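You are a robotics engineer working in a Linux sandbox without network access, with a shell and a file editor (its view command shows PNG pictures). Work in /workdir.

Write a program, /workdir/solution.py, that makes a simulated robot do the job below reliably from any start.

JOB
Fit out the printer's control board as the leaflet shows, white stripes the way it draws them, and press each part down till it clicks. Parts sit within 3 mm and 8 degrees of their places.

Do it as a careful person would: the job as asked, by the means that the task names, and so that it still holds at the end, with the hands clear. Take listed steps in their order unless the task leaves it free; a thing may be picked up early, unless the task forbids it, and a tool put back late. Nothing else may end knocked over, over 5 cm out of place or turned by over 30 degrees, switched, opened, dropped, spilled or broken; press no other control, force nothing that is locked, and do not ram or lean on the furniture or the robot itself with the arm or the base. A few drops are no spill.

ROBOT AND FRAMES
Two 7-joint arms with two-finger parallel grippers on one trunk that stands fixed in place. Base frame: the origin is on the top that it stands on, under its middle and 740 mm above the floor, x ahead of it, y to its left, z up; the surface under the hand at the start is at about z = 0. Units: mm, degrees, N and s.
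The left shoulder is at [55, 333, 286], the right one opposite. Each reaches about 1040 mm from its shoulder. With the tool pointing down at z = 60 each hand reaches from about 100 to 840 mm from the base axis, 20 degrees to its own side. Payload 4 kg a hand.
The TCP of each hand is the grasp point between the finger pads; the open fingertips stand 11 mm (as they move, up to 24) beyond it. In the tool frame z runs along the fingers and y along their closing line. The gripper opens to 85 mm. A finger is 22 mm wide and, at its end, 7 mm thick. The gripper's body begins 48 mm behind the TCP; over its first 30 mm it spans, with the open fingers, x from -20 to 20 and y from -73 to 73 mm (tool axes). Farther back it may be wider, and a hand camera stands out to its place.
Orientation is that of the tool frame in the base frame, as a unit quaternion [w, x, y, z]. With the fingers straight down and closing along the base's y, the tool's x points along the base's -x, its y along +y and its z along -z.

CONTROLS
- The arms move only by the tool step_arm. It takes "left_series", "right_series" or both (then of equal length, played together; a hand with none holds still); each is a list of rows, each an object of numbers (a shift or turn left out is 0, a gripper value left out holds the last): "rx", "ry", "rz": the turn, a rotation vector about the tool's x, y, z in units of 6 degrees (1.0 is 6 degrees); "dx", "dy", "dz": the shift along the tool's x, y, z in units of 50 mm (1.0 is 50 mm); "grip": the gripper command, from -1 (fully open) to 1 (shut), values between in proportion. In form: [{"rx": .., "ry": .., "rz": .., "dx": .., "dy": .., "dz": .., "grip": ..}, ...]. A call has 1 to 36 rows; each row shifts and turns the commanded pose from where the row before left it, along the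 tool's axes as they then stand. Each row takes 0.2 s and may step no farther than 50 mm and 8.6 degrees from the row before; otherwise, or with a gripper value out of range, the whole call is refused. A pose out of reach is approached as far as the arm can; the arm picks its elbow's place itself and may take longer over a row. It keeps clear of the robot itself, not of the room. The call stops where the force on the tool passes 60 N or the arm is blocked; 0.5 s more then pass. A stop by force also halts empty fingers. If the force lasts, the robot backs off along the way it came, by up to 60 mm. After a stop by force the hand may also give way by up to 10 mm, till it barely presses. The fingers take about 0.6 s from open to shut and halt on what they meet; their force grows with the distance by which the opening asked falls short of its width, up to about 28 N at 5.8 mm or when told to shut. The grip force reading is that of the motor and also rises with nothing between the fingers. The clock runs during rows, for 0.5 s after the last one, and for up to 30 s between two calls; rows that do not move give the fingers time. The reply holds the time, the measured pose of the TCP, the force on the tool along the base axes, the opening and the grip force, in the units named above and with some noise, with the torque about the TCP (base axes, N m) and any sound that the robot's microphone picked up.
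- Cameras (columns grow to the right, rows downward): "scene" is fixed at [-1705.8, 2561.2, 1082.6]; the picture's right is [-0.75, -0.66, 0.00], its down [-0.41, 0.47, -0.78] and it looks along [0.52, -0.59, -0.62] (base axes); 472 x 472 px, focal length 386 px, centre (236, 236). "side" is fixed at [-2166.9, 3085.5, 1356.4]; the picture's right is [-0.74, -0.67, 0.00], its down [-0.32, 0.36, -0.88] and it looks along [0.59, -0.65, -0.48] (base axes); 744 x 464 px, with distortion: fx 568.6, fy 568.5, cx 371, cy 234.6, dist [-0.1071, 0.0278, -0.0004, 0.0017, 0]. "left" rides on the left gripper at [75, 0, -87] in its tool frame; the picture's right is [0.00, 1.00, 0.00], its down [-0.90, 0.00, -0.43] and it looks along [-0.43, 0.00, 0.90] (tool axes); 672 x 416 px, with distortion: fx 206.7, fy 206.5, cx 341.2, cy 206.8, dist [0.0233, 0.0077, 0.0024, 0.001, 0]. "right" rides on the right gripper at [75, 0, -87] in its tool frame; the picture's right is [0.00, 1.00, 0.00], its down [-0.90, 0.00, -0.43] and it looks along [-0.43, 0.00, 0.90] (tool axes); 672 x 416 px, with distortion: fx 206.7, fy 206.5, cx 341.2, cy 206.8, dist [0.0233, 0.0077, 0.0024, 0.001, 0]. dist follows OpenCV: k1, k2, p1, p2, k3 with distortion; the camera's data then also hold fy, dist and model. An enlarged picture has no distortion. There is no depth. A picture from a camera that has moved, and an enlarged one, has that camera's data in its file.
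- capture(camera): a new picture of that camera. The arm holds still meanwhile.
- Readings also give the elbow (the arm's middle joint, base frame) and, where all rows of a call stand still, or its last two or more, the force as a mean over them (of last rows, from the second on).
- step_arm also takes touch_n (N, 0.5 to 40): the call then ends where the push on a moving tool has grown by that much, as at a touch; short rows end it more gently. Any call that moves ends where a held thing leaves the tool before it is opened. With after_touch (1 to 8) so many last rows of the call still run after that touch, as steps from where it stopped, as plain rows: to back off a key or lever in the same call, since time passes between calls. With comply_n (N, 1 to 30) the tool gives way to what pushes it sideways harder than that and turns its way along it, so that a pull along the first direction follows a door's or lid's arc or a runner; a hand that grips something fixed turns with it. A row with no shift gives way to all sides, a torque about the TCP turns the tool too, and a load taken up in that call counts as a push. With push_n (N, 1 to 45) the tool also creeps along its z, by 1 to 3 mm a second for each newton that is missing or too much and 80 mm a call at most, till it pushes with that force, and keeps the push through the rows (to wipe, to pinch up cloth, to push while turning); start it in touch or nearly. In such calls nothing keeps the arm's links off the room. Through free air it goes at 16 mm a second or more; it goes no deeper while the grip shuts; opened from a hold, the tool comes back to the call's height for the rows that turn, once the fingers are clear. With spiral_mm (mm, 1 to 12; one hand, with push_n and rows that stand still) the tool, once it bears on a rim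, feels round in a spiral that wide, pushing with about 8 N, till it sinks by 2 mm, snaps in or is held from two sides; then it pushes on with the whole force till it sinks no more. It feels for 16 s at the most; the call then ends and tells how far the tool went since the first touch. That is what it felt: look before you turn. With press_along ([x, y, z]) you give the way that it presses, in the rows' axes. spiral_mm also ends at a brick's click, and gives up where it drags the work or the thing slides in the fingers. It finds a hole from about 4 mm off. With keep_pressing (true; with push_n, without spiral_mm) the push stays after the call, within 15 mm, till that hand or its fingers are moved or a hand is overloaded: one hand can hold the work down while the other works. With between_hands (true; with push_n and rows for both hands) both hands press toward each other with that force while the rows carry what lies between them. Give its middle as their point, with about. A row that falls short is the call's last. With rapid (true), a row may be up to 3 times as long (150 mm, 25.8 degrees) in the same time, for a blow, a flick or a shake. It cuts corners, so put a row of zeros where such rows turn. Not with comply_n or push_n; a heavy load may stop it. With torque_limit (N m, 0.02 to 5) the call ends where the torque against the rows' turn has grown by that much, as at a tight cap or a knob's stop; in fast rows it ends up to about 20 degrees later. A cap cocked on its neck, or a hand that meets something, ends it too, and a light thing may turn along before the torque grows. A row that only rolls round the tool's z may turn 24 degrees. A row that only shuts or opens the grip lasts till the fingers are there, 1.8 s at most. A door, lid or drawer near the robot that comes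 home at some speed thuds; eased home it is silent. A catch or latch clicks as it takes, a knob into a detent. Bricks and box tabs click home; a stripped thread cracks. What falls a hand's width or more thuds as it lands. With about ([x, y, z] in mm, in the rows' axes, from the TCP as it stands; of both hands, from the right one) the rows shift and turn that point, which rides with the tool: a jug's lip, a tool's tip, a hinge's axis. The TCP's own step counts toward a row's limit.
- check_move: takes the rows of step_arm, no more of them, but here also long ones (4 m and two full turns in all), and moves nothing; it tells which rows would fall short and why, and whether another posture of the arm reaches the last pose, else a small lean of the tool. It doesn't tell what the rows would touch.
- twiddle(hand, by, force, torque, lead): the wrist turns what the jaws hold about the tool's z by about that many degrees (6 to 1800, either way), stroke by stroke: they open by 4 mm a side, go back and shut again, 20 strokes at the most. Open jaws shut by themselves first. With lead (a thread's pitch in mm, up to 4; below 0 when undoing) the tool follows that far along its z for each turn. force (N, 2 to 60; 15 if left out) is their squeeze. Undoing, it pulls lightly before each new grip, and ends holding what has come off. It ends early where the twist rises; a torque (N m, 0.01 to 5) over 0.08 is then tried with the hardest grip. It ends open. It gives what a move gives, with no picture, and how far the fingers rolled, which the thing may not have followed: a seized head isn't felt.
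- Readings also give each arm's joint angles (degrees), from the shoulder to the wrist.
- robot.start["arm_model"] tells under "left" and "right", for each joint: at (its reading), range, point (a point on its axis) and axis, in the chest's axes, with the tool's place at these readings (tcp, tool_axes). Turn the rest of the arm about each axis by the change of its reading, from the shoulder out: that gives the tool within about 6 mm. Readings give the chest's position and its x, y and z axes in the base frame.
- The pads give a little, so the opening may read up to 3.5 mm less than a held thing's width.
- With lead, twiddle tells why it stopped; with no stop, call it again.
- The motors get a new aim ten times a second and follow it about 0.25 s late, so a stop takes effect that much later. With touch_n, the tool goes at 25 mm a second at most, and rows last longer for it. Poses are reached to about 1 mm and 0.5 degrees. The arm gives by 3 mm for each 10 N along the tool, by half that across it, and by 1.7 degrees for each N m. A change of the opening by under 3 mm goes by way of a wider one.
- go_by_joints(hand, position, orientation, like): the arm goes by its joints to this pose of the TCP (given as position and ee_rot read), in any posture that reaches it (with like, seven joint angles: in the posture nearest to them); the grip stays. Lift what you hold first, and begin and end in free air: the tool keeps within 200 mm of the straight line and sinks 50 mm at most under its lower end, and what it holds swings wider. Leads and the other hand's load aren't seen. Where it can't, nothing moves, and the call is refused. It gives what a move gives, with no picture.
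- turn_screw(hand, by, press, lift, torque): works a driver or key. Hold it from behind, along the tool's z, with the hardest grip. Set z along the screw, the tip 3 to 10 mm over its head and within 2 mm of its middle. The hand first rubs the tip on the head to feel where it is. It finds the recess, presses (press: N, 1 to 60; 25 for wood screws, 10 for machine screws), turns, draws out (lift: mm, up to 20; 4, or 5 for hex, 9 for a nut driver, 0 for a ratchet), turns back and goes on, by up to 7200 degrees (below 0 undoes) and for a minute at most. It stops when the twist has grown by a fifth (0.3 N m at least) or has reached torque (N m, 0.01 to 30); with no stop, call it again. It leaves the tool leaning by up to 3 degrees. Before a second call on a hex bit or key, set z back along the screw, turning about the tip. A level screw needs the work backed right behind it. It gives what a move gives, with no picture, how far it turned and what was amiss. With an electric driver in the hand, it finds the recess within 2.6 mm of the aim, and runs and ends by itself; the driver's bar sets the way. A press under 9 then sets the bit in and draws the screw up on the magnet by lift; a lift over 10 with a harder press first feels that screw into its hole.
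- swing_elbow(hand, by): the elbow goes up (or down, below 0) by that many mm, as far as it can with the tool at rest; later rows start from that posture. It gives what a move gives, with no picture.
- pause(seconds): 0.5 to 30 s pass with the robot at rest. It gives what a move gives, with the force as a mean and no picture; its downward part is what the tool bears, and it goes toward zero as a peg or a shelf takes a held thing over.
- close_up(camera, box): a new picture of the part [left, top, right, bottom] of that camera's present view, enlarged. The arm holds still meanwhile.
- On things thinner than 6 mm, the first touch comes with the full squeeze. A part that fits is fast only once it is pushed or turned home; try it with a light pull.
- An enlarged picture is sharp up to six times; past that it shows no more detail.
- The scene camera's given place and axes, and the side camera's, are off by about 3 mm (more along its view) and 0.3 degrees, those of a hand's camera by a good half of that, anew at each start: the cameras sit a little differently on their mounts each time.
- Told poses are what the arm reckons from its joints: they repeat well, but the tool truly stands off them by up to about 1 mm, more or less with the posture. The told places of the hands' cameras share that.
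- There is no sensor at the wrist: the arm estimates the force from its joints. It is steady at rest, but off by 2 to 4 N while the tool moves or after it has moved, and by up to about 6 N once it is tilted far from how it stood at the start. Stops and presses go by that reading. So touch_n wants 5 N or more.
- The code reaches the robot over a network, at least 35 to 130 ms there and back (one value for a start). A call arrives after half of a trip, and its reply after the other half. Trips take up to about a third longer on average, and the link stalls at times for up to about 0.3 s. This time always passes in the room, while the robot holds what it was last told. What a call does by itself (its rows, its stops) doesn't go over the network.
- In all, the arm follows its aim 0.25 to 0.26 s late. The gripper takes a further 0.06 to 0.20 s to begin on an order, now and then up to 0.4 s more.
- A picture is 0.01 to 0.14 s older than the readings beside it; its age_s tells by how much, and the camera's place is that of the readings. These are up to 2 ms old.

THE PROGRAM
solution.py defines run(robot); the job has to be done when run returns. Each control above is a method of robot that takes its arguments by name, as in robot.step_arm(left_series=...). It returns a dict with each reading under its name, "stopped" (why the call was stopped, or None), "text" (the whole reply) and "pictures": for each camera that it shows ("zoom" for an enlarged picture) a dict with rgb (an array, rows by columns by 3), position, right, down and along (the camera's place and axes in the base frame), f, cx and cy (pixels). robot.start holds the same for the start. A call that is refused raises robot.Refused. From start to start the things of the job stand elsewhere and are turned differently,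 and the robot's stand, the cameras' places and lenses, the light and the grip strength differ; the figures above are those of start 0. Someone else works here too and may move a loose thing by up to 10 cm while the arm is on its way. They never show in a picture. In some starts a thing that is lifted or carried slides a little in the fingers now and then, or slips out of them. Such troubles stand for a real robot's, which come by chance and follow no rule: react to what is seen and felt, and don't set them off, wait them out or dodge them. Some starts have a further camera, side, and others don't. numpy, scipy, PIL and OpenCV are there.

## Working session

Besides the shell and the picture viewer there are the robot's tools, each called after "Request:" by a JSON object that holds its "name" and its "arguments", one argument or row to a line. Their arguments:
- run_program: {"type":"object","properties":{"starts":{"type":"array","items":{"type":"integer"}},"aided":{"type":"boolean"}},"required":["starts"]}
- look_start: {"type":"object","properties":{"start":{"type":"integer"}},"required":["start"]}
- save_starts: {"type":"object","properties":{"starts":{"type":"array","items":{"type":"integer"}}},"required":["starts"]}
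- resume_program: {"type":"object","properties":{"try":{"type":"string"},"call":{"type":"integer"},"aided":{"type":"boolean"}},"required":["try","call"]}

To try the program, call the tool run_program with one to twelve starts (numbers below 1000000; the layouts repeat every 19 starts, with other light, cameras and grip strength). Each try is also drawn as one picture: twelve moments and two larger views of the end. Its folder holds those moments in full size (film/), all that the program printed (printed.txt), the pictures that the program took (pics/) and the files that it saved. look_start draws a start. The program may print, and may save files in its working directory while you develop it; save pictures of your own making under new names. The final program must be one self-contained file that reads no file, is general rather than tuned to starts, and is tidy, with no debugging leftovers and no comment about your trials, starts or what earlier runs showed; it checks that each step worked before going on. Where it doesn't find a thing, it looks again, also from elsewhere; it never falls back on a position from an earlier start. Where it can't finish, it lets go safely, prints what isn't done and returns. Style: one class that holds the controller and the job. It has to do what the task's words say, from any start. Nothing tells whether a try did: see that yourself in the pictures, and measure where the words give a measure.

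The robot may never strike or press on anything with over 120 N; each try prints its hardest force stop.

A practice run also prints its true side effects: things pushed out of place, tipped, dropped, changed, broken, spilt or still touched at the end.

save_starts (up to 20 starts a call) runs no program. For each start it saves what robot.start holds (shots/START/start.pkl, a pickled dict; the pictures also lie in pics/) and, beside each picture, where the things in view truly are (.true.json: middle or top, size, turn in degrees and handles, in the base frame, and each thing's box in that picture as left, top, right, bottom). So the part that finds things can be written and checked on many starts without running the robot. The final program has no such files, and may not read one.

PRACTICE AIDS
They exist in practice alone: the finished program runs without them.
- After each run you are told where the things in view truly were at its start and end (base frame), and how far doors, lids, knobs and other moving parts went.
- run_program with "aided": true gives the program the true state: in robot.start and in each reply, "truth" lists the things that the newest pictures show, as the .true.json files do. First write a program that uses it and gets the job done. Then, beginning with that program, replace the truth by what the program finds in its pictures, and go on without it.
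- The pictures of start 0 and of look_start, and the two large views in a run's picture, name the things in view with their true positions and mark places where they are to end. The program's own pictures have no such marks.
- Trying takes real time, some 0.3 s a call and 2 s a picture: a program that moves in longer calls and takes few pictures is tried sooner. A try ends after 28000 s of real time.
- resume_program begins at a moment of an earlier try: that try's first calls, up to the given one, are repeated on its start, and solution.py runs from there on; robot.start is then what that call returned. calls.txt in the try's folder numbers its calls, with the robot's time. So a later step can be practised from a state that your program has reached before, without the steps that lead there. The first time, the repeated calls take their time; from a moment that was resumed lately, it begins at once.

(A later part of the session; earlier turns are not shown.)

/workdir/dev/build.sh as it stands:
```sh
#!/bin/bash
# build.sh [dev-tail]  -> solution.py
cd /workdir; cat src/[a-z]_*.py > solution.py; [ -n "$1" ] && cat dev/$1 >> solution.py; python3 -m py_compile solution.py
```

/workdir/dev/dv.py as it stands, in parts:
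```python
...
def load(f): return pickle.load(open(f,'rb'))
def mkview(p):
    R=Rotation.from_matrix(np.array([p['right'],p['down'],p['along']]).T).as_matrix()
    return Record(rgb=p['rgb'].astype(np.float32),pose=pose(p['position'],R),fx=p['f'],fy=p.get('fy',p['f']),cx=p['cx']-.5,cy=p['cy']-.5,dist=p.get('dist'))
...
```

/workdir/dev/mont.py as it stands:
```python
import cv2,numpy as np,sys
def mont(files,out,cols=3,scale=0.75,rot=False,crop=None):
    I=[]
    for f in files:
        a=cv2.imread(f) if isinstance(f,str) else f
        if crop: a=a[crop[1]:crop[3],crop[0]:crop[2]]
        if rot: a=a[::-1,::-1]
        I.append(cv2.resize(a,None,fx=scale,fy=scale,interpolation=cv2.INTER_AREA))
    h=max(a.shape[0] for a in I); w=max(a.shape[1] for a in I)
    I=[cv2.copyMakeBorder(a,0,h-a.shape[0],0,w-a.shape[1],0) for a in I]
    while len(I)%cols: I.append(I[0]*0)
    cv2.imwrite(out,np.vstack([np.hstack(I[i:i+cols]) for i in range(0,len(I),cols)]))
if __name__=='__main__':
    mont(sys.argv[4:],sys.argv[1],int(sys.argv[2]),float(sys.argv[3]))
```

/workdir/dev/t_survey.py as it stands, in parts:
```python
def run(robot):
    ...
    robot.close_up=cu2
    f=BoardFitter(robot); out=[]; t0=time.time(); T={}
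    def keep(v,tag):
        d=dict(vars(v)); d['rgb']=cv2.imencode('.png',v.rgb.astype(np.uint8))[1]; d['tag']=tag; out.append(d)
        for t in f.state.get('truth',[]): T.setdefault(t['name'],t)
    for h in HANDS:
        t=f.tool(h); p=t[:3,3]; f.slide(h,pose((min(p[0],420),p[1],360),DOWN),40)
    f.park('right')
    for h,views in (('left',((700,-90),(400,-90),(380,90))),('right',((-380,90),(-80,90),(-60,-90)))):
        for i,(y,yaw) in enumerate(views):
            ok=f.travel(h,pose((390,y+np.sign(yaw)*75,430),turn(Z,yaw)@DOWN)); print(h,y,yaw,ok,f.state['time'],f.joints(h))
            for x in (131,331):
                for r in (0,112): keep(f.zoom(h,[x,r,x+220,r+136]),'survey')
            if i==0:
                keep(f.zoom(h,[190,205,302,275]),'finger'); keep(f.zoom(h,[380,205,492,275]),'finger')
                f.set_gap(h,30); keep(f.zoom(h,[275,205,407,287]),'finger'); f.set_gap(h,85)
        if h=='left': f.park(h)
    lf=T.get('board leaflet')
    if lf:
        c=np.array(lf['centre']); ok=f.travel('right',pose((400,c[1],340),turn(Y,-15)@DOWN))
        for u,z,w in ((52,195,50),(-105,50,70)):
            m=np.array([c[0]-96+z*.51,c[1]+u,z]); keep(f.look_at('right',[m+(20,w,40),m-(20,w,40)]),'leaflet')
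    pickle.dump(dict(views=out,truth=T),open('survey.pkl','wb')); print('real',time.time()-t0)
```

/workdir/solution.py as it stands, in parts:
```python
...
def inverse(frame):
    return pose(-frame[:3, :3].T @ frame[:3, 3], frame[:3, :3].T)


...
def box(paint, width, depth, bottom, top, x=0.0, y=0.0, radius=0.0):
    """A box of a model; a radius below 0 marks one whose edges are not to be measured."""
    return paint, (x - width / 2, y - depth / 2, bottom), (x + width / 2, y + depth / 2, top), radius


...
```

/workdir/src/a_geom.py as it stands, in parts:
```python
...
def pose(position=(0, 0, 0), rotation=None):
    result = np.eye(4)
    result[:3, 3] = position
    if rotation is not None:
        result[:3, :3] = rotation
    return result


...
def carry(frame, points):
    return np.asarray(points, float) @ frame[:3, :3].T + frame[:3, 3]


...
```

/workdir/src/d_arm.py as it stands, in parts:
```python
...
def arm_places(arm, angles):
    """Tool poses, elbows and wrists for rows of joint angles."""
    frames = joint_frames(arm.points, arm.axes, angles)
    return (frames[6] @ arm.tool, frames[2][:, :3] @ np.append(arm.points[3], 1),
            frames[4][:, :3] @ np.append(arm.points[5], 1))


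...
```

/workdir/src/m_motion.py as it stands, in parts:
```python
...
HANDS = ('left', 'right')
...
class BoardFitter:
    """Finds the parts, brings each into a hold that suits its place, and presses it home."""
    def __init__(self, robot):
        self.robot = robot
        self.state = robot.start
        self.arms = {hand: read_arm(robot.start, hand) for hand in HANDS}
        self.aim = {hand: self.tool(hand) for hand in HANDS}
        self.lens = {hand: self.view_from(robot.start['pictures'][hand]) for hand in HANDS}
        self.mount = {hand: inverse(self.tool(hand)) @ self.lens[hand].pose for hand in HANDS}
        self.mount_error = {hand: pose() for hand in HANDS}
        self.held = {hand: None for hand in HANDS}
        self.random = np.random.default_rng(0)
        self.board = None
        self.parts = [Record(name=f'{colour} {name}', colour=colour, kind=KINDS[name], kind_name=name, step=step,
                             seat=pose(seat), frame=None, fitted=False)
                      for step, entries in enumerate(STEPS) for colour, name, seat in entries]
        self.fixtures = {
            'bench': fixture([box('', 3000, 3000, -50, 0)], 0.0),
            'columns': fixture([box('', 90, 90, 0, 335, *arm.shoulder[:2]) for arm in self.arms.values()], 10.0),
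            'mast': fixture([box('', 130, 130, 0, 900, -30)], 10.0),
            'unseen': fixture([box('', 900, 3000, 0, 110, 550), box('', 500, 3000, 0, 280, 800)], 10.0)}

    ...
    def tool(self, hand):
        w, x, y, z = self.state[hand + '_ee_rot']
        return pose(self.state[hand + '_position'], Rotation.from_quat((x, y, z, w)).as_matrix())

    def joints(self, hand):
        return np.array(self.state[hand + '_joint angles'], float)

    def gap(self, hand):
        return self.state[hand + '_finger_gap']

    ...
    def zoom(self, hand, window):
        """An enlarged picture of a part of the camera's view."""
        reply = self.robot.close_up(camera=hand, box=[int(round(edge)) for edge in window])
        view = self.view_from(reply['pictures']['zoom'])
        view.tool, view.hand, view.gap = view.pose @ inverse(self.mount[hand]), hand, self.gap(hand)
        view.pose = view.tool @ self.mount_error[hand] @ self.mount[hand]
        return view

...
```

View /workdir/pics/m.png

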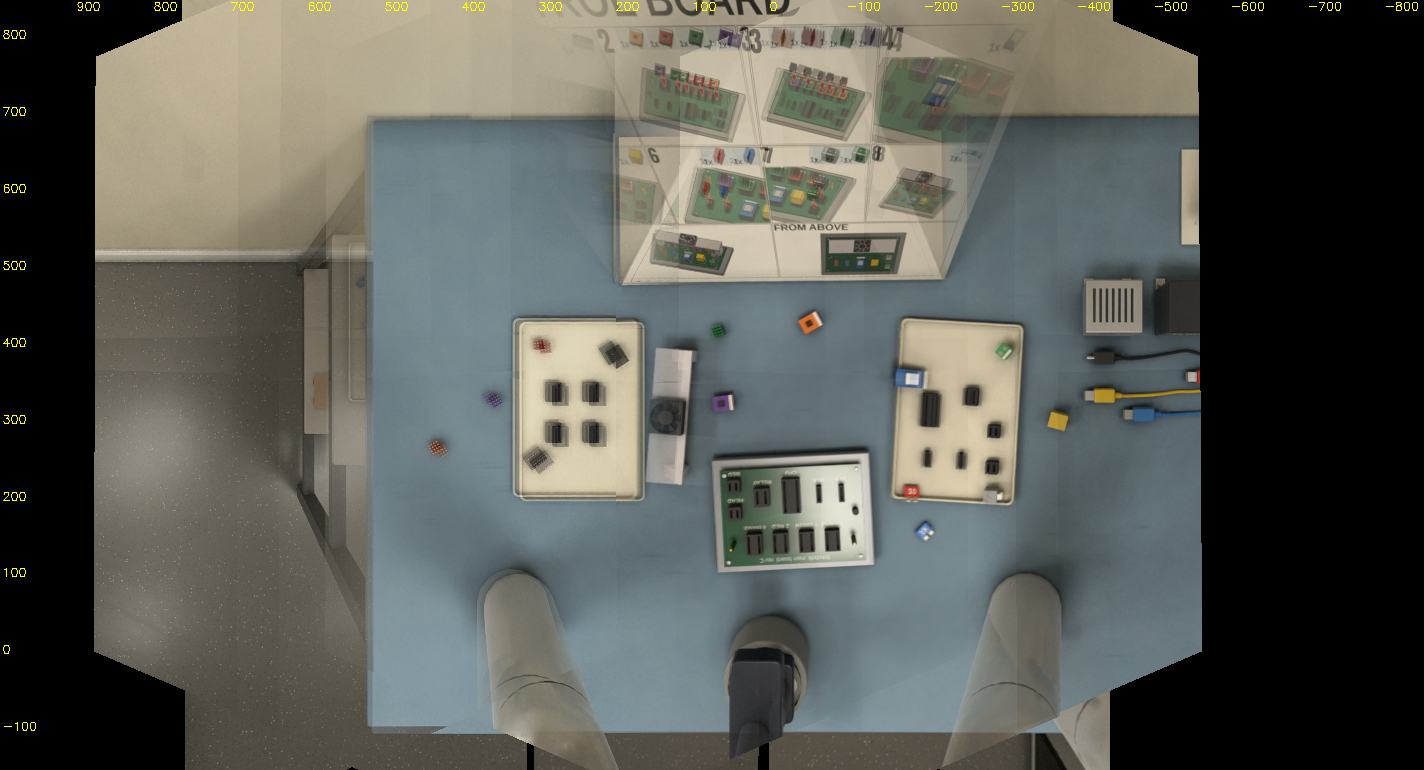

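View /workdir/pics/m2.png

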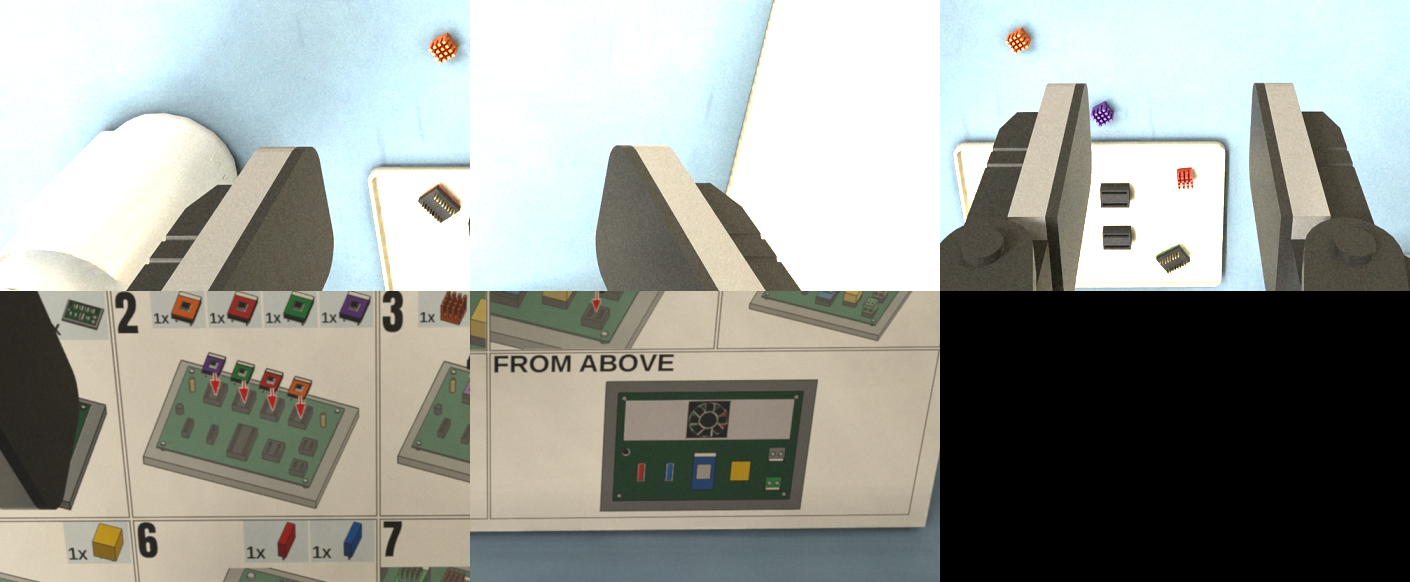

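```bash
cd /workdir/dev; python3 - <<'E'
from dv import *
N=np.array([75,0,-87.3])
for f in sorted(glob.glob('/workdir/runs/007_start18/*.pkl'))[:16]:
    p=load(f); T=pose(*p['tool']); print(f[-22:-4],T[:3,3].round(),mkview(p).pose[:3,3]-carry(T,N))
for s in range(0,19,2):
    st=load(f'/workdir/shots/{s}/start.pkl'); f=BoardFitter(Record(start=st))
    print(s,*[(f.lens[h].pose[:3,3]-carry(f.tool(h),N), arm_places(f.arms[h],f.joints(h))[0][0,:3,3]-f.tool(h)[:3,3]) for h in HANDS])
E
```

```text
start18/bed_relay0 [470.  18.  99.] [-0.99  0.22  0.63]
start18/bed_relay1 [404.  37. 110.] [-0.7  -0.02 -0.03]
start18/bed_relay2 [433.  28. 111.] [-0.83  0.04  0.49]
007_start18/board0 [508. 150. 179.] [-0.96 -0.08  0.64]
007_start18/board1 [398. 150. 175.] [-0.97 -0.14  0.3 ]
007_start18/board2 [434. 190. 178.] [-1.28  0.09  0.6 ]
007_start18/board3 [469. 165. 185.] [-0.64  0.02  0.56]
007_start18/board4 [458. 103. 179.] [-0.65 -0.24  0.43]
07_start18/bridge1 [534. 605. 158.] [-0.86  0.19  0.81]
07_start18/bridge2 [593. 502. 159.] [-1.13  0.15  0.51]
reen_motor_driver0 [402. 268.  94.] [-0.96  0.36  0.44]
reen_motor_driver2 [363. 278. 106.] [-0.66  0.23  0.26]
een_terminal_plug0 [346.  74.  99.] [-0.89  0.22  0.63]
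een_terminal_plug2 [308.  84. 112.] [-0.72  0.06  0.63]
/processor_module0 [ 435. -156.   98.] [-0.79  0.22  0.43]
/processor_module1 [ 370. -137.  108.] [-0.84  0.19  0.37]
0 (array([0.7, 0.5, 0.7]), array([ 0.82, -0.16,  0.25])) (array([-0.  , -0.15, -0.1 ]), array([-0.24, -0.09,  0.14]))
2 (array([0.1 , 0.95, 0.7 ]), array([ 0.55, -0.04,  0.4 ])) (array([ 0.07, -0.03,  0.05]), array([ 0.44, -0.12,  0.  ]))
4 (array([ 0.4 , -0.45,  0.8 ]), array([-0.49,  0.71,  0.33])) (array([-0.03, -0.38,  0.15]), array([-0.44, -0.21, -0.19]))
6 (array([0.3 , 0.65, 0.4 ]), array([ 0.15,  0.74, -0.27])) (array([ 0.2 ,  0.05, -0.2 ]), array([0.68, 0.03, 0.21]))
8 (array([-0.7 , -0.75,  0.5 ]), array([ 0.07, -0.02,  0.13])) (array([-0.4 , -0.15, -0.1 ]), array([-0.21, -0.09,  0.34]))
10 (array([0.37, 0.77, 0.35]), array([0.66, 0.01, 0.16])) (array([ 0.4, -0.2,  0.2]), array([-0.06, -0.76, -0.4 ]))
12 (array([-0.23,  0.87,  0.45]), array([-0.19, -0.12, -0.13])) (array([0.2, 0.1, 0.2]), array([-0.46,  0.22,  0.53]))
14 (array([0.5 , 0.72, 0.7 ]), array([ 0.38, -0.35,  0.6 ])) (array([ 0.1, -0.2,  0.1]), array([-0.36,  0.28, -0.15]))
16 (array([-0.45,  0.62,  0.6 ]), array([-0.08, -0.36, -0.11])) (array([ 0. ,  0.2, -0.1]), array([-0.43,  0.43, -0.09]))
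18 (array([-1.  , -0.05,  0.5 ]), array([-0.11,  0.64, -0.41])) (array([-0.  ,  0.28, -0.1 ]), array([ 0.15,  0.69, -0.32]))
```

```bash
cd /workdir; python3 - <<'E'
s=open('src/m_motion.py').read()
s=s.replace("""        view.tool, view.hand, view.gap = view.pose @ inverse(self.mount[hand]), hand, self.gap(hand)
""","""        view.tool = pose(self.state[hand + '_position'], view.pose[:3, :3] @ self.mount[hand][:3, :3].T)
        view.hand, view.gap = hand, self.gap(hand)
""")
s=s.replace("box('', 130, 130, 0, 900, -30)","box('', 110, 110, 0, 900, 0)")
open('src/m_motion.py','w').write(s)
s=open('dev/t_survey.py').read()
s=s.replace("(-380,90),(-80,90)","(-420,90),(-100,90)").replace("pickle.dump(dict(views=out,truth=T)","pickle.dump(dict(views=out,truth=T,start=robot.start)").replace("print(h,y,yaw,ok,f.state['time'],f.joints(h))","ok or print('FAIL',h,y,yaw)")
open('dev/t_survey.py','w').write(s)
E
dev/build.sh t_survey.py
```

```text
(no output)
```

Request:
{"name": "run_program", "arguments": {
  "starts": [19,20,21,23,24,25,26,27,28,29,30,31],
  "aided": true
}}

```text
start 19: the program ran to its end; ended at 67 s after 47 calls; force stops 0; side effects: none; picture: runs/010_start19/film.png
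truly, at the start (base frame, mm): control board middle [348.0, 462.0, 21.0], turned 57.0 degrees; purple motor driver middle [490.0, 369.0, 7.0], turned 169.0 degrees; red motor driver middle [401.0, 651.0, 11.0], turned 23.0 degrees; orange motor driver middle [213.0, 657.0, 7.0], turned -109.0 degrees; processor module middle [347.0, 301.0, 7.0], turned -136.0 degrees; bed relay middle [165.0, 103.0, 12.0], turned -19.0 degrees; blue fuse middle [468.0, 314.0, 3.0], turned 63.0 degrees; red fuse middle [296.0, 177.0, 7.0], turned -142.0 degrees; green terminal plug middle [426.0, 311.0, 12.0], turned 111.0 degrees; grey terminal plug middle [355.0, 168.0, 16.0], turned -129.0 degrees; purple heat sink middle [507.0, 706.0, 7.0], turned -12.0 degrees; green heat sink middle [175.0, 595.0, 7.0], turned -137.0 degrees; red heat sink middle [245.0, 827.0, 7.0], turned 139.0 degrees; orange heat sink middle [337.0, 846.0, 7.0], turned -125.0 degrees; fan bridge middle [594.0, 814.0, 24.0], turned 103.0 degrees; yellow plug middle [387.0, 22.0, 8.0], turned 0.0 degrees
truly, at the end (base frame, mm): control board middle [348.0, 462.0, 21.0], turned 57.0 degrees; red motor driver middle [401.0, 651.0, 11.0], turned 23.0 degrees; orange motor driver middle [213.0, 657.0, 7.0], turned -109.0 degrees; processor module middle [347.0, 301.0, 7.0], turned -136.0 degrees; bed relay middle [165.0, 103.0, 12.0], turned -19.0 degrees; blue fuse middle [468.0, 314.0, 3.0], turned 63.0 degrees; red fuse middle [296.0, 177.0, 7.0], turned -142.0 degrees; green terminal plug middle [426.0, 311.0, 12.0], turned 111.0 degrees; grey terminal plug middle [355.0, 168.0, 16.0], turned -129.0 degrees; purple heat sink middle [507.0, 706.0, 7.0], turned -12.0 degrees; green heat sink middle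 [175.0, 595.0, 7.0], turned -137.0 degrees; red heat sink middle [245.0, 827.0, 7.0], turned 139.0 degrees; orange heat sink middle [337.0, 846.0, 7.0], turned -125.0 degrees; fan bridge middle [594.0, 814.0, 24.0], turned 103.0 degrees; left module tray middle [368.0, 700.0, 7.0], turned -90.0 degrees; wiring chart middle [642.0, -290.0, 174.0], turned -90.0 degrees
real 71.2312479019165

start 20: the program ran to its end; ended at 75 s after 48 calls; force stops 0; side effects: none; picture: runs/010_start20/film.png
truly, at the start (base frame, mm): control board middle [464.0, 18.0, 21.0], turned -89.0 degrees; red motor driver middle [325.0, 87.0, 7.0], turned -67.0 degrees; orange motor driver middle [299.0, 137.0, 7.0], turned 142.0 degrees; processor module middle [287.0, 11.0, 7.0], turned -97.0 degrees; bed relay middle [571.0, -283.0, 12.0], turned -172.0 degrees; red fuse middle [337.0, -10.0, 3.0], turned 27.0 degrees; green terminal plug middle [244.0, -243.0, 8.0], turned -11.0 degrees; grey terminal plug middle [244.0, -179.0, 8.0], turned 85.0 degrees; purple heat sink middle [651.0, 267.0, 7.0], turned 25.0 degrees; green heat sink middle [233.0, 239.0, 7.0], turned -146.0 degrees; red heat sink middle [271.0, 93.0, 7.0], turned -22.0 degrees; orange heat sink middle [333.0, 453.0, 7.0], turned -30.0 degrees; fan bridge middle [573.0, 422.0, 24.0], turned -127.0 degrees; right module tray middle [391.0, -184.0, 7.0], turned -93.0 degrees; left module tray middle [368.0, 300.0, 7.0], turned -90.0 degrees; board leaflet middle [632.0, 21.0, 133.0], turned -89.0 degrees
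truly, at the end (base frame, mm): control board middle [464.0, 18.0, 21.0], turned -89.0 degrees; red motor driver middle [325.0, 87.0, 7.0], turned -67.0 degrees; orange motor driver middle [299.0, 137.0, 7.0], turned 142.0 degrees; processor module middle [287.0, 11.0, 7.0], turned -97.0 degrees; bed relay middle [571.0, -283.0, 12.0], turned -172.0 degrees; red fuse middle [337.0, -10.0, 3.0], turned 27.0 degrees; purple heat sink middle [651.0, 267.0, 7.0], turned 25.0 degrees; red heat sink middle [271.0, 93.0, 7.0], turned -22.0 degrees; orange heat sink middle [333.0, 453.0, 7.0], turned -30.0 degrees; fan bridge middle [573.0, 422.0, 24.0], turned -127.0 degrees; board leaflet middle [632.0, 21.0, 133.0], turned -89.0 degrees; right module tray middle [391.0, -184.0, 7.0], turned -93.0 degrees; left module tray middle [368.0, 300.0, 7.0], turned -90.0 degrees
real 83.57798743247986

start 21: the program ran to its end; ended at 72 s after 48 calls; force stops 0; side effects: none; picture: runs/010_start21/film.png
truly, at the start (base frame, mm): control board middle [364.0, 113.0, 21.0], turned -91.0 degrees; purple motor driver middle [231.0, 193.0, 7.0], turned -109.0 degrees; green motor driver middle [608.0, 453.0, 7.0], turned -36.0 degrees; red motor driver middle [561.0, 439.0, 7.0], turned 47.0 degrees; orange motor driver middle [244.0, 321.0, 14.0], turned 176.0 degrees; processor module middle [86.0, -48.0, 7.0], turned 145.0 degrees; bed relay middle [214.0, 62.0, 12.0], turned 38.0 degrees; blue fuse middle [255.0, 9.0, 3.0], turned 164.0 degrees; green terminal plug middle [87.0, -112.0, 12.0], turned -125.0 degrees; grey terminal plug middle [178.0, 141.0, 12.0], turned -1.0 degrees; green heat sink middle [305.0, 504.0, 7.0], turned 142.0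 degrees; red heat sink middle [284.0, 253.0, 7.0], turned -139.0 degrees; fan bridge middle [438.0, 460.0, 24.0], turned -90.0 degrees; board leaflet middle [532.0, 111.0, 133.0], turned -91.0 degrees; right module tray middle [268.0, -100.0, 7.0], turned -90.0 degrees; left module tray middle [270.0, 388.0, 7.0], turned -95.0 degrees
truly, at the end (base frame, mm): control board middle [364.0, 113.0, 21.0], turned -91.0 degrees; green motor driver middle [608.0, 453.0, 7.0], turned -36.0 degrees; red motor driver middle [561.0, 439.0, 7.0], turned 47.0 degrees; processor module middle [86.0, -48.0, 7.0], turned 145.0 degrees; bed relay middle [214.0, 62.0, 12.0], turned 38.0 degrees; green terminal plug middle [87.0, -112.0, 12.0], turned -125.0 degrees; green heat sink middle [305.0, 504.0, 7.0], turned 142.0 degrees; red heat sink middle [284.0, 253.0, 7.0], turned -139.0 degrees; fan bridge middle [438.0, 460.0, 24.0], turned -90.0 degrees; board leaflet middle [532.0, 111.0, 133.0], turned -91.0 degrees; right module tray middle [268.0, -100.0, 7.0], turned -90.0 degrees
real 83.06037259101868

start 23: the program ran to its end; ended at 74 s after 48 calls; force stops 0; side effects: none; picture: runs/010_start23/film.png
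truly, at the start (base frame, mm): control board middle [417.0, 102.0, 21.0], turned -90.0 degrees; purple motor driver middle [281.0, 15.0, 7.0], turned -78.0 degrees; green motor driver middle [273.0, 197.0, 7.0], turned -129.0 degrees; orange motor driver middle [399.0, 331.0, 11.0], turned -142.0 degrees; processor module middle [215.0, 147.0, 7.0], turned 129.0 degrees; bed relay middle [219.0, 63.0, 12.0], turned 90.0 degrees; blue fuse middle [402.0, -203.0, 11.0], turned 1.0 degrees; red fuse middle [352.0, -71.0, 7.0], turned -89.0 degrees; green terminal plug middle [305.0, 55.0, 12.0], turned -29.0 degrees; grey terminal plug middle [293.0, -272.0, 12.0], turned 89.0 degrees; purple heat sink middle [289.0, 477.0, 7.0], turned 21.0 degrees; green heat sink middle [223.0, 286.0, 11.0], turned -101.0 degrees; red heat sink middle [191.0, 257.0, 7.0], turned -29.0 degrees; fan bridge middle [554.0, 422.0, 24.0], turned 51.0 degrees; board leaflet middle [586.0, 102.0, 133.0], turned -90.0 degrees; right module tray middle [292.0, -161.0, 7.0], turned -89.0 degrees
truly, at the end (base frame, mm): control board middle [417.0, 102.0, 21.0], turned -90.0 degrees; purple motor driver middle [281.0, 15.0, 7.0], turned -78.0 degrees; green motor driver middle [273.0, 197.0, 7.0], turned -129.0 degrees; orange motor driver middle [399.0, 331.0, 11.0], turned -142.0 degrees; processor module middle [215.0, 147.0, 7.0], turned 129.0 degrees; bed relay middle [219.0, 63.0, 12.0], turned 90.0 degrees; blue fuse middle [402.0, -203.0, 11.0], turned 1.0 degrees; red fuse middle [352.0, -71.0, 7.0], turned -89.0 degrees; green terminal plug middle [305.0, 55.0, 12.0], turned -29.0 degrees; grey terminal plug middle [293.0, -272.0, 12.0], turned 89.0 degrees; purple heat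 sink middle [289.0, 477.0, 7.0], turned 21.0 degrees; green heat sink middle [223.0, 286.0, 11.0], turned -101.0 degrees; red heat sink middle [191.0, 257.0, 7.0], turned -29.0 degrees; fan bridge middle [554.0, 422.0, 24.0], turned 51.0 degrees; board leaflet middle [586.0, 102.0, 133.0], turned -90.0 degrees; left module tray middle [318.0, 350.0, 7.0], turned -90.0 degrees
real 75.80132818222046

start 24: the program ran to its end; ended at 72 s after 48 calls; force stops 0; side effects: none; picture: runs/010_start24/film.png
truly, at the start (base frame, mm): control board middle [458.0, -50.0, 21.0], turned -90.0 degrees; purple motor driver middle [429.0, 375.0, 7.0], turned 68.0 degrees; green motor driver middle [387.0, 150.0, 11.0], turned 81.0 degrees; red motor driver middle [362.0, 328.0, 7.0], turned -114.0 degrees; orange motor driver middle [327.0, 57.0, 7.0], turned 26.0 degrees; processor module middle [423.0, -384.0, 15.0], turned 160.0 degrees; bed relay middle [174.0, -157.0, 12.0], turned 72.0 degrees; blue fuse middle [334.0, -165.0, 3.0], turned -120.0 degrees; green terminal plug middle [438.0, -186.0, 12.0], turned -54.0 degrees; grey terminal plug middle [225.0, -176.0, 12.0], turned -156.0 degrees; purple heat sink middle [304.0, 96.0, 7.0], turned -155.0 degrees; green heat sink middle [417.0, 194.0, 11.0], turned 155.0 degrees; red heat sink middle [282.0, -89.0, 7.0], turned -106.0 degrees; orange heat sink middle [303.0, -18.0, 7.0], turned 7.0 degrees; fan bridge middle [556.0, 316.0, 24.0], turned -63.0 degrees; board leaflet middle [626.0, -50.0, 133.0], turned -90.0 degrees
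truly, at the end (base frame, mm): control board middle [458.0, -50.0, 21.0], turned -90.0 degrees; purple motor driver middle [429.0, 375.0, 7.0], turned 68.0 degrees; green motor driver middle [387.0, 150.0, 11.0], turned 81.0 degrees; red motor driver middle [362.0, 328.0, 7.0], turned -114.0 degrees; orange motor driver middle [327.0, 57.0, 7.0], turned 26.0 degrees; processor module middle [423.0, -384.0, 15.0], turned 160.0 degrees; bed relay middle [174.0, -157.0, 12.0], turned 72.0 degrees; blue fuse middle [334.0, -165.0, 3.0], turned -120.0 degrees; green terminal plug middle [438.0, -186.0, 12.0], turned -54.0 degrees; grey terminal plug middle [225.0, -176.0, 12.0], turned -156.0 degrees; purple heat sink middle [304.0, 96.0, 7.0], turned -155.0 degrees; green heat sink middle [417.0, 194.0, 11.0], turned 155.0 degrees; red heat sink middle [282.0, -89.0, 7.0], turned -106.0 degrees; orange heat sink middle [303.0, -18.0, 7.0], turned 7.0 degrees; fan bridge middle [556.0, 316.0, 24.0], turned -63.0 degrees; board leaflet middle [626.0, -50.0, 133.0], turned -90.0 degrees
real 76.78588390350342

start 25: the program ran to its end; ended at 67 s after 45 calls; force stops 0; side effects: none; picture: runs/010_start25/film.png
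truly, at the start (base frame, mm): control board middle [339.0, 82.0, 21.0], turned -17.0 degrees; purple motor driver middle [294.0, 277.0, 11.0], turned -2.0 degrees; green motor driver middle [437.0, 354.0, 15.0], turned 103.0 degrees; red motor driver middle [563.0, 471.0, 7.0], turned 76.0 degrees; orange motor driver middle [359.0, 291.0, 11.0], turned 89.0 degrees; processor module middle [283.0, -291.0, 7.0], turned -119.0 degrees; bed relay middle [229.0, -170.0, 16.0], turned -157.0 degrees; blue fuse middle [439.0, -47.0, 3.0], turned 20.0 degrees; red fuse middle [131.0, -133.0, 3.0], turned 158.0 degrees; green terminal plug middle [154.0, 107.0, 12.0], turned -134.0 degrees; grey terminal plug middle [150.0, -35.0, 12.0], turned -44.0 degrees; purple heat sink middle [183.0, 160.0, 7.0], turned 132.0 degrees; green heat sink middle [179.0, 208.0, 7.0], turned 164.0 degrees; red heat sink middle [169.0, 10.0, 7.0], turned 18.0 degrees; orange heat sink middle [309.0, 207.0, 7.0], turned -45.0 degrees; fan bridge middle [576.0, 396.0, 24.0], turned 179.0 degrees
truly, at the end (base frame, mm): control board middle [339.0, 82.0, 21.0], turned -17.0 degrees; purple motor driver middle [294.0, 277.0, 11.0], turned -2.0 degrees; green motor driver middle [437.0, 354.0, 15.0], turned 103.0 degrees; red motor driver middle [563.0, 471.0, 7.0], turned 76.0 degrees; orange motor driver middle [359.0, 291.0, 11.0], turned 89.0 degrees; processor module middle [283.0, -291.0, 7.0], turned -119.0 degrees; bed relay middle [229.0, -170.0, 16.0], turned -157.0 degrees; blue fuse middle [439.0, -47.0, 3.0], turned 20.0 degrees; red fuse middle [131.0, -133.0, 3.0], turned 158.0 degrees; green terminal plug middle [154.0, 107.0, 12.0], turned -134.0 degrees; grey terminal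 plug middle [150.0, -35.0, 12.0], turned -44.0 degrees; red heat sink middle [169.0, 10.0, 7.0], turned 18.0 degrees; orange heat sink middle [309.0, 207.0, 7.0], turned -45.0 degrees; fan bridge middle [576.0, 396.0, 24.0], turned 179.0 degrees; right module tray middle [328.0, -143.0, 7.0], turned -89.0 degrees
real 76.75869822502136

start 26: the program ran to its end; ended at 73 s after 48 calls; force stops 0; side effects: none; picture: runs/010_start26/film.png
truly, at the start (base frame, mm): control board middle [454.0, -63.0, 21.0], turned -90.0 degrees; purple motor driver middle [316.0, 83.0, 7.0], turned 164.0 degrees; green motor driver middle [446.0, 212.0, 11.0], turned -128.0 degrees; red motor driver middle [230.0, 41.0, 7.0], turned 138.0 degrees; processor module middle [408.0, -240.0, 13.0], turned -24.0 degrees; bed relay middle [233.0, -95.0, 12.0], turned 54.0 degrees; blue fuse middle [396.0, -334.0, 11.0], turned -155.0 degrees; red fuse middle [311.0, -107.0, 3.0], turned -75.0 degrees; purple heat sink middle [295.0, -27.0, 7.0], turned 13.0 degrees; green heat sink middle [275.0, -63.0, 7.0], turned -63.0 degrees; red heat sink middle [407.0, 71.0, 7.0], turned -45.0 degrees; orange heat sink middle [272.0, 44.0, 7.0], turned 16.0 degrees; fan bridge middle [574.0, 290.0, 24.0], turned 116.0 degrees; board leaflet middle [622.0, -62.0, 133.0], turned -90.0 degrees; right module tray middle [364.0, -328.0, 7.0], turned -98.0 degrees; left module tray middle [357.0, 224.0, 7.0], turned -79.0 degrees
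truly, at the end (base frame, mm): control board middle [454.0, -63.0, 21.0], turned -90.0 degrees; purple motor driver middle [316.0, 83.0, 7.0], turned 164.0 degrees; green motor driver middle [446.0, 212.0, 11.0], turned -128.0 degrees; red motor driver middle [230.0, 41.0, 7.0], turned 138.0 degrees; processor module middle [408.0, -240.0, 13.0], turned -24.0 degrees; bed relay middle [233.0, -95.0, 12.0], turned 54.0 degrees; blue fuse middle [396.0, -334.0, 11.0], turned -155.0 degrees; red fuse middle [311.0, -107.0, 3.0], turned -75.0 degrees; purple heat sink middle [295.0, -27.0, 7.0], turned 13.0 degrees; green heat sink middle [275.0, -63.0, 7.0], turned -63.0 degrees; red heat sink middle [407.0, 71.0, 7.0], turned -45.0 degrees; orange heat sink middle [272.0, 44.0, 7.0], turned 16.0 degrees; fan bridge middle [574.0, 290.0, 24.0], turned 116.0 degrees; board leaflet middle [622.0, -62.0, 133.0], turned -90.0 degrees; right module tray middle [364.0, -328.0, 7.0], turned -98.0 degrees; left module tray middle [357.0, 224.0, 7.0], turned -79.0 degrees
real 81.70650029182434

start 27: the program ran to its end; ended at 76 s after 49 calls; force stops 0; side effects: none; picture: runs/010_start27/film.png
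truly, at the start (base frame, mm): control board middle [254.0, 66.0, 21.0], turned -131.0 degrees; purple motor driver middle [466.0, 119.0, 7.0], turned -2.0 degrees; green motor driver middle [236.0, 423.0, 7.0], turned 160.0 degrees; red motor driver middle [430.0, 455.0, 7.0], turned -12.0 degrees; orange motor driver middle [290.0, 229.0, 15.0], turned 150.0 degrees; processor module middle [315.0, -377.0, 7.0], turned 16.0 degrees; bed relay middle [440.0, -219.0, 16.0], turned 162.0 degrees; blue fuse middle [418.0, -91.0, 3.0], turned -136.0 degrees; red fuse middle [279.0, -89.0, 3.0], turned 32.0 degrees; green terminal plug middle [435.0, -270.0, 16.0], turned 95.0 degrees; grey terminal plug middle [417.0, -50.0, 12.0], turned 31.0 degrees; purple heat sink middle [303.0, 454.0, 7.0], turned 32.0 degrees; green heat sink middle [466.0, 462.0, 7.0], turned -154.0 degrees; orange heat sink middle [374.0, 413.0, 7.0], turned -142.0 degrees; fan bridge middle [600.0, 355.0, 24.0], turned -139.0 degrees; board leaflet middle [632.0, 12.0, 133.0], turned -89.0 degrees
truly, at the end (base frame, mm): control board middle [254.0, 66.0, 21.0], turned -131.0 degrees; purple motor driver middle [466.0, 119.0, 7.0], turned -2.0 degrees; green motor driver middle [236.0, 423.0, 7.0], turned 160.0 degrees; red motor driver middle [430.0, 455.0, 7.0], turned -12.0 degrees; orange motor driver middle [290.0, 229.0, 15.0], turned 150.0 degrees; processor module middle [315.0, -377.0, 7.0], turned 16.0 degrees; bed relay middle [440.0, -219.0, 16.0], turned 162.0 degrees; blue fuse middle [418.0, -91.0, 3.0], turned -136.0 degrees; red fuse middle [279.0, -89.0, 3.0], turned 32.0 degrees; green terminal plug middle [435.0, -270.0, 16.0], turned 95.0 degrees; grey terminal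 plug middle [417.0, -50.0, 12.0], turned 31.0 degrees; purple heat sink middle [303.0, 454.0, 7.0], turned 32.0 degrees; green heat sink middle [466.0, 462.0, 7.0], turned -154.0 degrees; orange heat sink middle [374.0, 413.0, 7.0], turned -142.0 degrees; fan bridge middle [600.0, 355.0, 24.0], turned -139.0 degrees; board leaflet middle [632.0, 12.0, 133.0], turned -89.0 degrees
real 82.03312397003174

start 28: the program ran to its end; ended at 70 s after 48 calls; force stops 0; side effects: none; picture: runs/010_start28/film.png
truly, at the start (base frame, mm): control board middle [461.0, 7.0, 21.0], turned -92.0 degrees; purple motor driver middle [357.0, 95.0, 7.0], turned -156.0 degrees; green motor driver middle [296.0, 131.0, 7.0], turned 172.0 degrees; red motor driver middle [452.0, 253.0, 11.0], turned 126.0 degrees; processor module middle [280.0, -187.0, 17.0], turned 65.0 degrees; bed relay middle [498.0, -187.0, 12.0], turned 9.0 degrees; red fuse middle [375.0, -228.0, 7.0], turned -167.0 degrees; green terminal plug middle [340.0, 20.0, 12.0], turned 87.0 degrees; grey terminal plug middle [445.0, -207.0, 16.0], turned 43.0 degrees; purple heat sink middle [436.0, 150.0, 7.0], turned 95.0 degrees; green heat sink middle [293.0, 61.0, 7.0], turned 136.0 degrees; red heat sink middle [333.0, -88.0, 7.0], turned -3.0 degrees; orange heat sink middle [434.0, 401.0, 7.0], turned -82.0 degrees; fan bridge middle [549.0, 328.0, 24.0], turned 99.0 degrees; right module tray middle [348.0, -251.0, 7.0], turned -77.0 degrees; board leaflet middle [630.0, 2.0, 133.0], turned -92.0 degrees
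truly, at the end (base frame, mm): control board middle [461.0, 7.0, 21.0], turned -92.0 degrees; purple motor driver middle [357.0, 95.0, 7.0], turned -156.0 degrees; green motor driver middle [296.0, 131.0, 7.0], turned 172.0 degrees; red motor driver middle [452.0, 253.0, 11.0], turned 126.0 degrees; processor module middle [280.0, -187.0, 17.0], turned 65.0 degrees; bed relay middle [498.0, -187.0, 12.0], turned 9.0 degrees; red fuse middle [375.0, -228.0, 7.0], turned -167.0 degrees; green terminal plug middle [340.0, 20.0, 12.0], turned 87.0 degrees; grey terminal plug middle [445.0, -207.0, 16.0], turned 43.0 degrees; purple heat sink middle [436.0, 150.0, 7.0], turned 95.0 degrees; green heat sink middle [293.0, 61.0, 7.0], turned 136.0 degrees; red heat sink middle [333.0, -88.0, 7.0], turned -3.0 degrees; orange heat sink middle [434.0, 401.0, 7.0], turned -82.0 degrees; fan bridge middle [549.0, 328.0, 24.0], turned 99.0 degrees; board leaflet middle [630.0, 2.0, 133.0], turned -92.0 degrees; right module tray middle [348.0, -251.0, 7.0], turned -77.0 degrees
real 80.8780255317688

start 29: the program ran to its end; ended at 70 s after 48 calls; force stops 0; side effects: none; picture: runs/010_start29/film.png
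truly, at the start (base frame, mm): control board middle [323.0, 188.0, 21.0], turned -176.0 degrees; green motor driver middle [306.0, 315.0, 7.0], turned -1.0 degrees; red motor driver middle [411.0, 553.0, 11.0], turned -95.0 degrees; orange motor driver middle [156.0, 418.0, 7.0], turned 79.0 degrees; processor module middle [471.0, 197.0, 7.0], turned 0.0 degrees; bed relay middle [421.0, 51.0, 16.0], turned 40.0 degrees; red fuse middle [182.0, 268.0, 3.0], turned 24.0 degrees; green terminal plug middle [212.0, 76.0, 12.0], turned 35.0 degrees; grey terminal plug middle [341.0, -163.0, 12.0], turned 36.0 degrees; purple heat sink middle [375.0, 641.0, 7.0], turned 112.0 degrees; green heat sink middle [441.0, 462.0, 11.0], turned 46.0 degrees; red heat sink middle [560.0, 519.0, 7.0], turned -4.0 degrees; orange heat sink middle [357.0, 358.0, 7.0], turned -31.0 degrees; fan bridge middle [616.0, 634.0, 24.0], turned 134.0 degrees; left module tray middle [368.0, 500.0, 7.0], turned -90.0 degrees; right module tray middle [386.0, -16.0, 7.0], turned -91.0 degrees
truly, at the end (base frame, mm): control board middle [323.0, 188.0, 21.0], turned -176.0 degrees; green motor driver middle [306.0, 315.0, 7.0], turned -1.0 degrees; red motor driver middle [411.0, 553.0, 11.0], turned -95.0 degrees; processor module middle [471.0, 197.0, 7.0], turned 0.0 degrees; bed relay middle [421.0, 51.0, 16.0], turned 40.0 degrees; grey terminal plug middle [341.0, -163.0, 12.0], turned 36.0 degrees; purple heat sink middle [375.0, 641.0, 7.0], turned 112.0 degrees; green heat sink middle [441.0, 462.0, 11.0], turned 46.0 degrees; red heat sink middle [560.0, 519.0, 7.0], turned -4.0 degrees; orange heat sink middle [357.0, 358.0, 7.0], turned -31.0 degrees; fan bridge middle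 [616.0, 634.0, 24.0], turned 134.0 degrees; board leaflet middle [620.0, 242.0, 133.0], turned -89.0 degrees; right module tray middle [386.0, -16.0, 7.0], turned -91.0 degrees; left module tray middle [368.0, 500.0, 7.0], turned -90.0 degrees
real 80.78000259399414

start 30: the program ran to its end; ended at 69 s after 45 calls; force stops 0; side effects: none; picture: runs/010_start30/film.png
truly, at the start (base frame, mm): control board middle [458.0, 150.0, 21.0], turned -90.0 degrees; purple motor driver middle [238.0, 76.0, 7.0], turned 112.0 degrees; green motor driver middle [174.0, 390.0, 7.0], turned -98.0 degrees; red motor driver middle [205.0, 187.0, 7.0], turned 27.0 degrees; orange motor driver middle [305.0, 284.0, 7.0], turned 31.0 degrees; processor module middle [327.0, -229.0, 7.0], turned -59.0 degrees; bed relay middle [307.0, 156.0, 12.0], turned 43.0 degrees; blue fuse middle [268.0, -22.0, 13.0], turned -111.0 degrees; red fuse middle [351.0, 190.0, 3.0], turned 49.0 degrees; grey terminal plug middle [352.0, 17.0, 12.0], turned -135.0 degrees; purple heat sink middle [688.0, 467.0, 7.0], turned -111.0 degrees; green heat sink middle [448.0, 351.0, 11.0], turned -167.0 degrees; red heat sink middle [340.0, 57.0, 7.0], turned 114.0 degrees; orange heat sink middle [349.0, 239.0, 7.0], turned 149.0 degrees; fan bridge middle [602.0, 413.0, 24.0], turned 3.0 degrees; right module tray middle [368.0, -100.0, 7.0], turned -90.0 degrees
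truly, at the end (base frame, mm): control board middle [458.0, 150.0, 21.0], turned -90.0 degrees; purple motor driver middle [238.0, 76.0, 7.0], turned 112.0 degrees; orange motor driver middle [305.0, 284.0, 7.0], turned 31.0 degrees; processor module middle [327.0, -229.0, 7.0], turned -59.0 degrees; bed relay middle [307.0, 156.0, 12.0], turned 43.0 degrees; blue fuse middle [268.0, -22.0, 13.0], turned -111.0 degrees; red fuse middle [351.0, 190.0, 3.0], turned 49.0 degrees; green terminal plug middle [141.0, -36.0, 12.0], turned 86.0 degrees; grey terminal plug middle [352.0, 17.0, 12.0], turned -135.0 degrees; purple heat sink middle [688.0, 467.0, 7.0], turned -111.0 degrees; green heat sink middle [448.0, 351.0, 11.0], turned -167.0 degrees; red heat sink middle [340.0, 57.0, 7.0], turned 114.0 degrees; orange heat sink middle [349.0, 239.0, 7.0], turned 149.0 degrees; fan bridge middle [602.0, 413.0, 24.0], turned 3.0 degrees; right module tray middle [368.0, -100.0, 7.0], turned -90.0 degrees; yellow plug middle [387.0, -278.0, 8.0], turned 0.0 degrees
real 68.73375248908997

start 31: the program ran to its end; ended at 68 s after 45 calls; force stops 0; side effects: none; picture: runs/010_start31/film.png
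truly, at the start (base frame, mm): control board middle [462.0, 136.0, 21.0], turned -91.0 degrees; purple motor driver middle [351.0, 553.0, 7.0], turned -148.0 degrees; green motor driver middle [322.0, 211.0, 7.0], turned -19.0 degrees; red motor driver middle [454.0, 329.0, 15.0], turned -168.0 degrees; orange motor driver middle [165.0, 441.0, 7.0], turned -148.0 degrees; processor module middle [430.0, -80.0, 11.0], turned -121.0 degrees; bed relay middle [194.0, 113.0, 12.0], turned 106.0 degrees; blue fuse middle [435.0, 277.0, 3.0], turned -68.0 degrees; red fuse middle [344.0, 15.0, 3.0], turned 6.0 degrees; green terminal plug middle [215.0, -208.0, 8.0], turned 104.0 degrees; grey terminal plug middle [339.0, 62.0, 12.0], turned 36.0 degrees; purple heat sink middle [420.0, 547.0, 7.0], turned 155.0 degrees; green heat sink middle [592.0, 392.0, 7.0], turned 64.0 degrees; red heat sink middle [392.0, 332.0, 11.0], turned -6.0 degrees; orange heat sink middle [183.0, 192.0, 7.0], turned 41.0 degrees; fan bridge middle [617.0, 517.0, 24.0], turned -89.0 degrees
truly, at the end (base frame, mm): control board middle [462.0, 136.0, 21.0], turned -91.0 degrees; purple motor driver middle [351.0, 553.0, 7.0], turned -148.0 degrees; green motor driver middle [322.0, 211.0, 7.0], turned -19.0 degrees; red motor driver middle [454.0, 329.0, 15.0], turned -168.0 degrees; orange motor driver middle [165.0, 441.0, 7.0], turned -148.0 degrees; processor module middle [430.0, -80.0, 11.0], turned -121.0 degrees; bed relay middle [194.0, 113.0, 12.0], turned 106.0 degrees; blue fuse middle [435.0, 277.0, 3.0], turned -68.0 degrees; red fuse middle [344.0, 15.0, 3.0], turned 6.0 degrees; green terminal plug middle [215.0, -208.0, 8.0], turned 104.0 degrees; grey terminal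 plug middle [339.0, 62.0, 12.0], turned 36.0 degrees; purple heat sink middle [420.0, 547.0, 7.0], turned 155.0 degrees; green heat sink middle [592.0, 392.0, 7.0], turned 64.0 degrees; red heat sink middle [392.0, 332.0, 11.0], turned -6.0 degrees; orange heat sink middle [183.0, 192.0, 7.0], turned 41.0 degrees; fan bridge middle [617.0, 517.0, 24.0], turned -89.0 degrees
real 77.87583541870117
```

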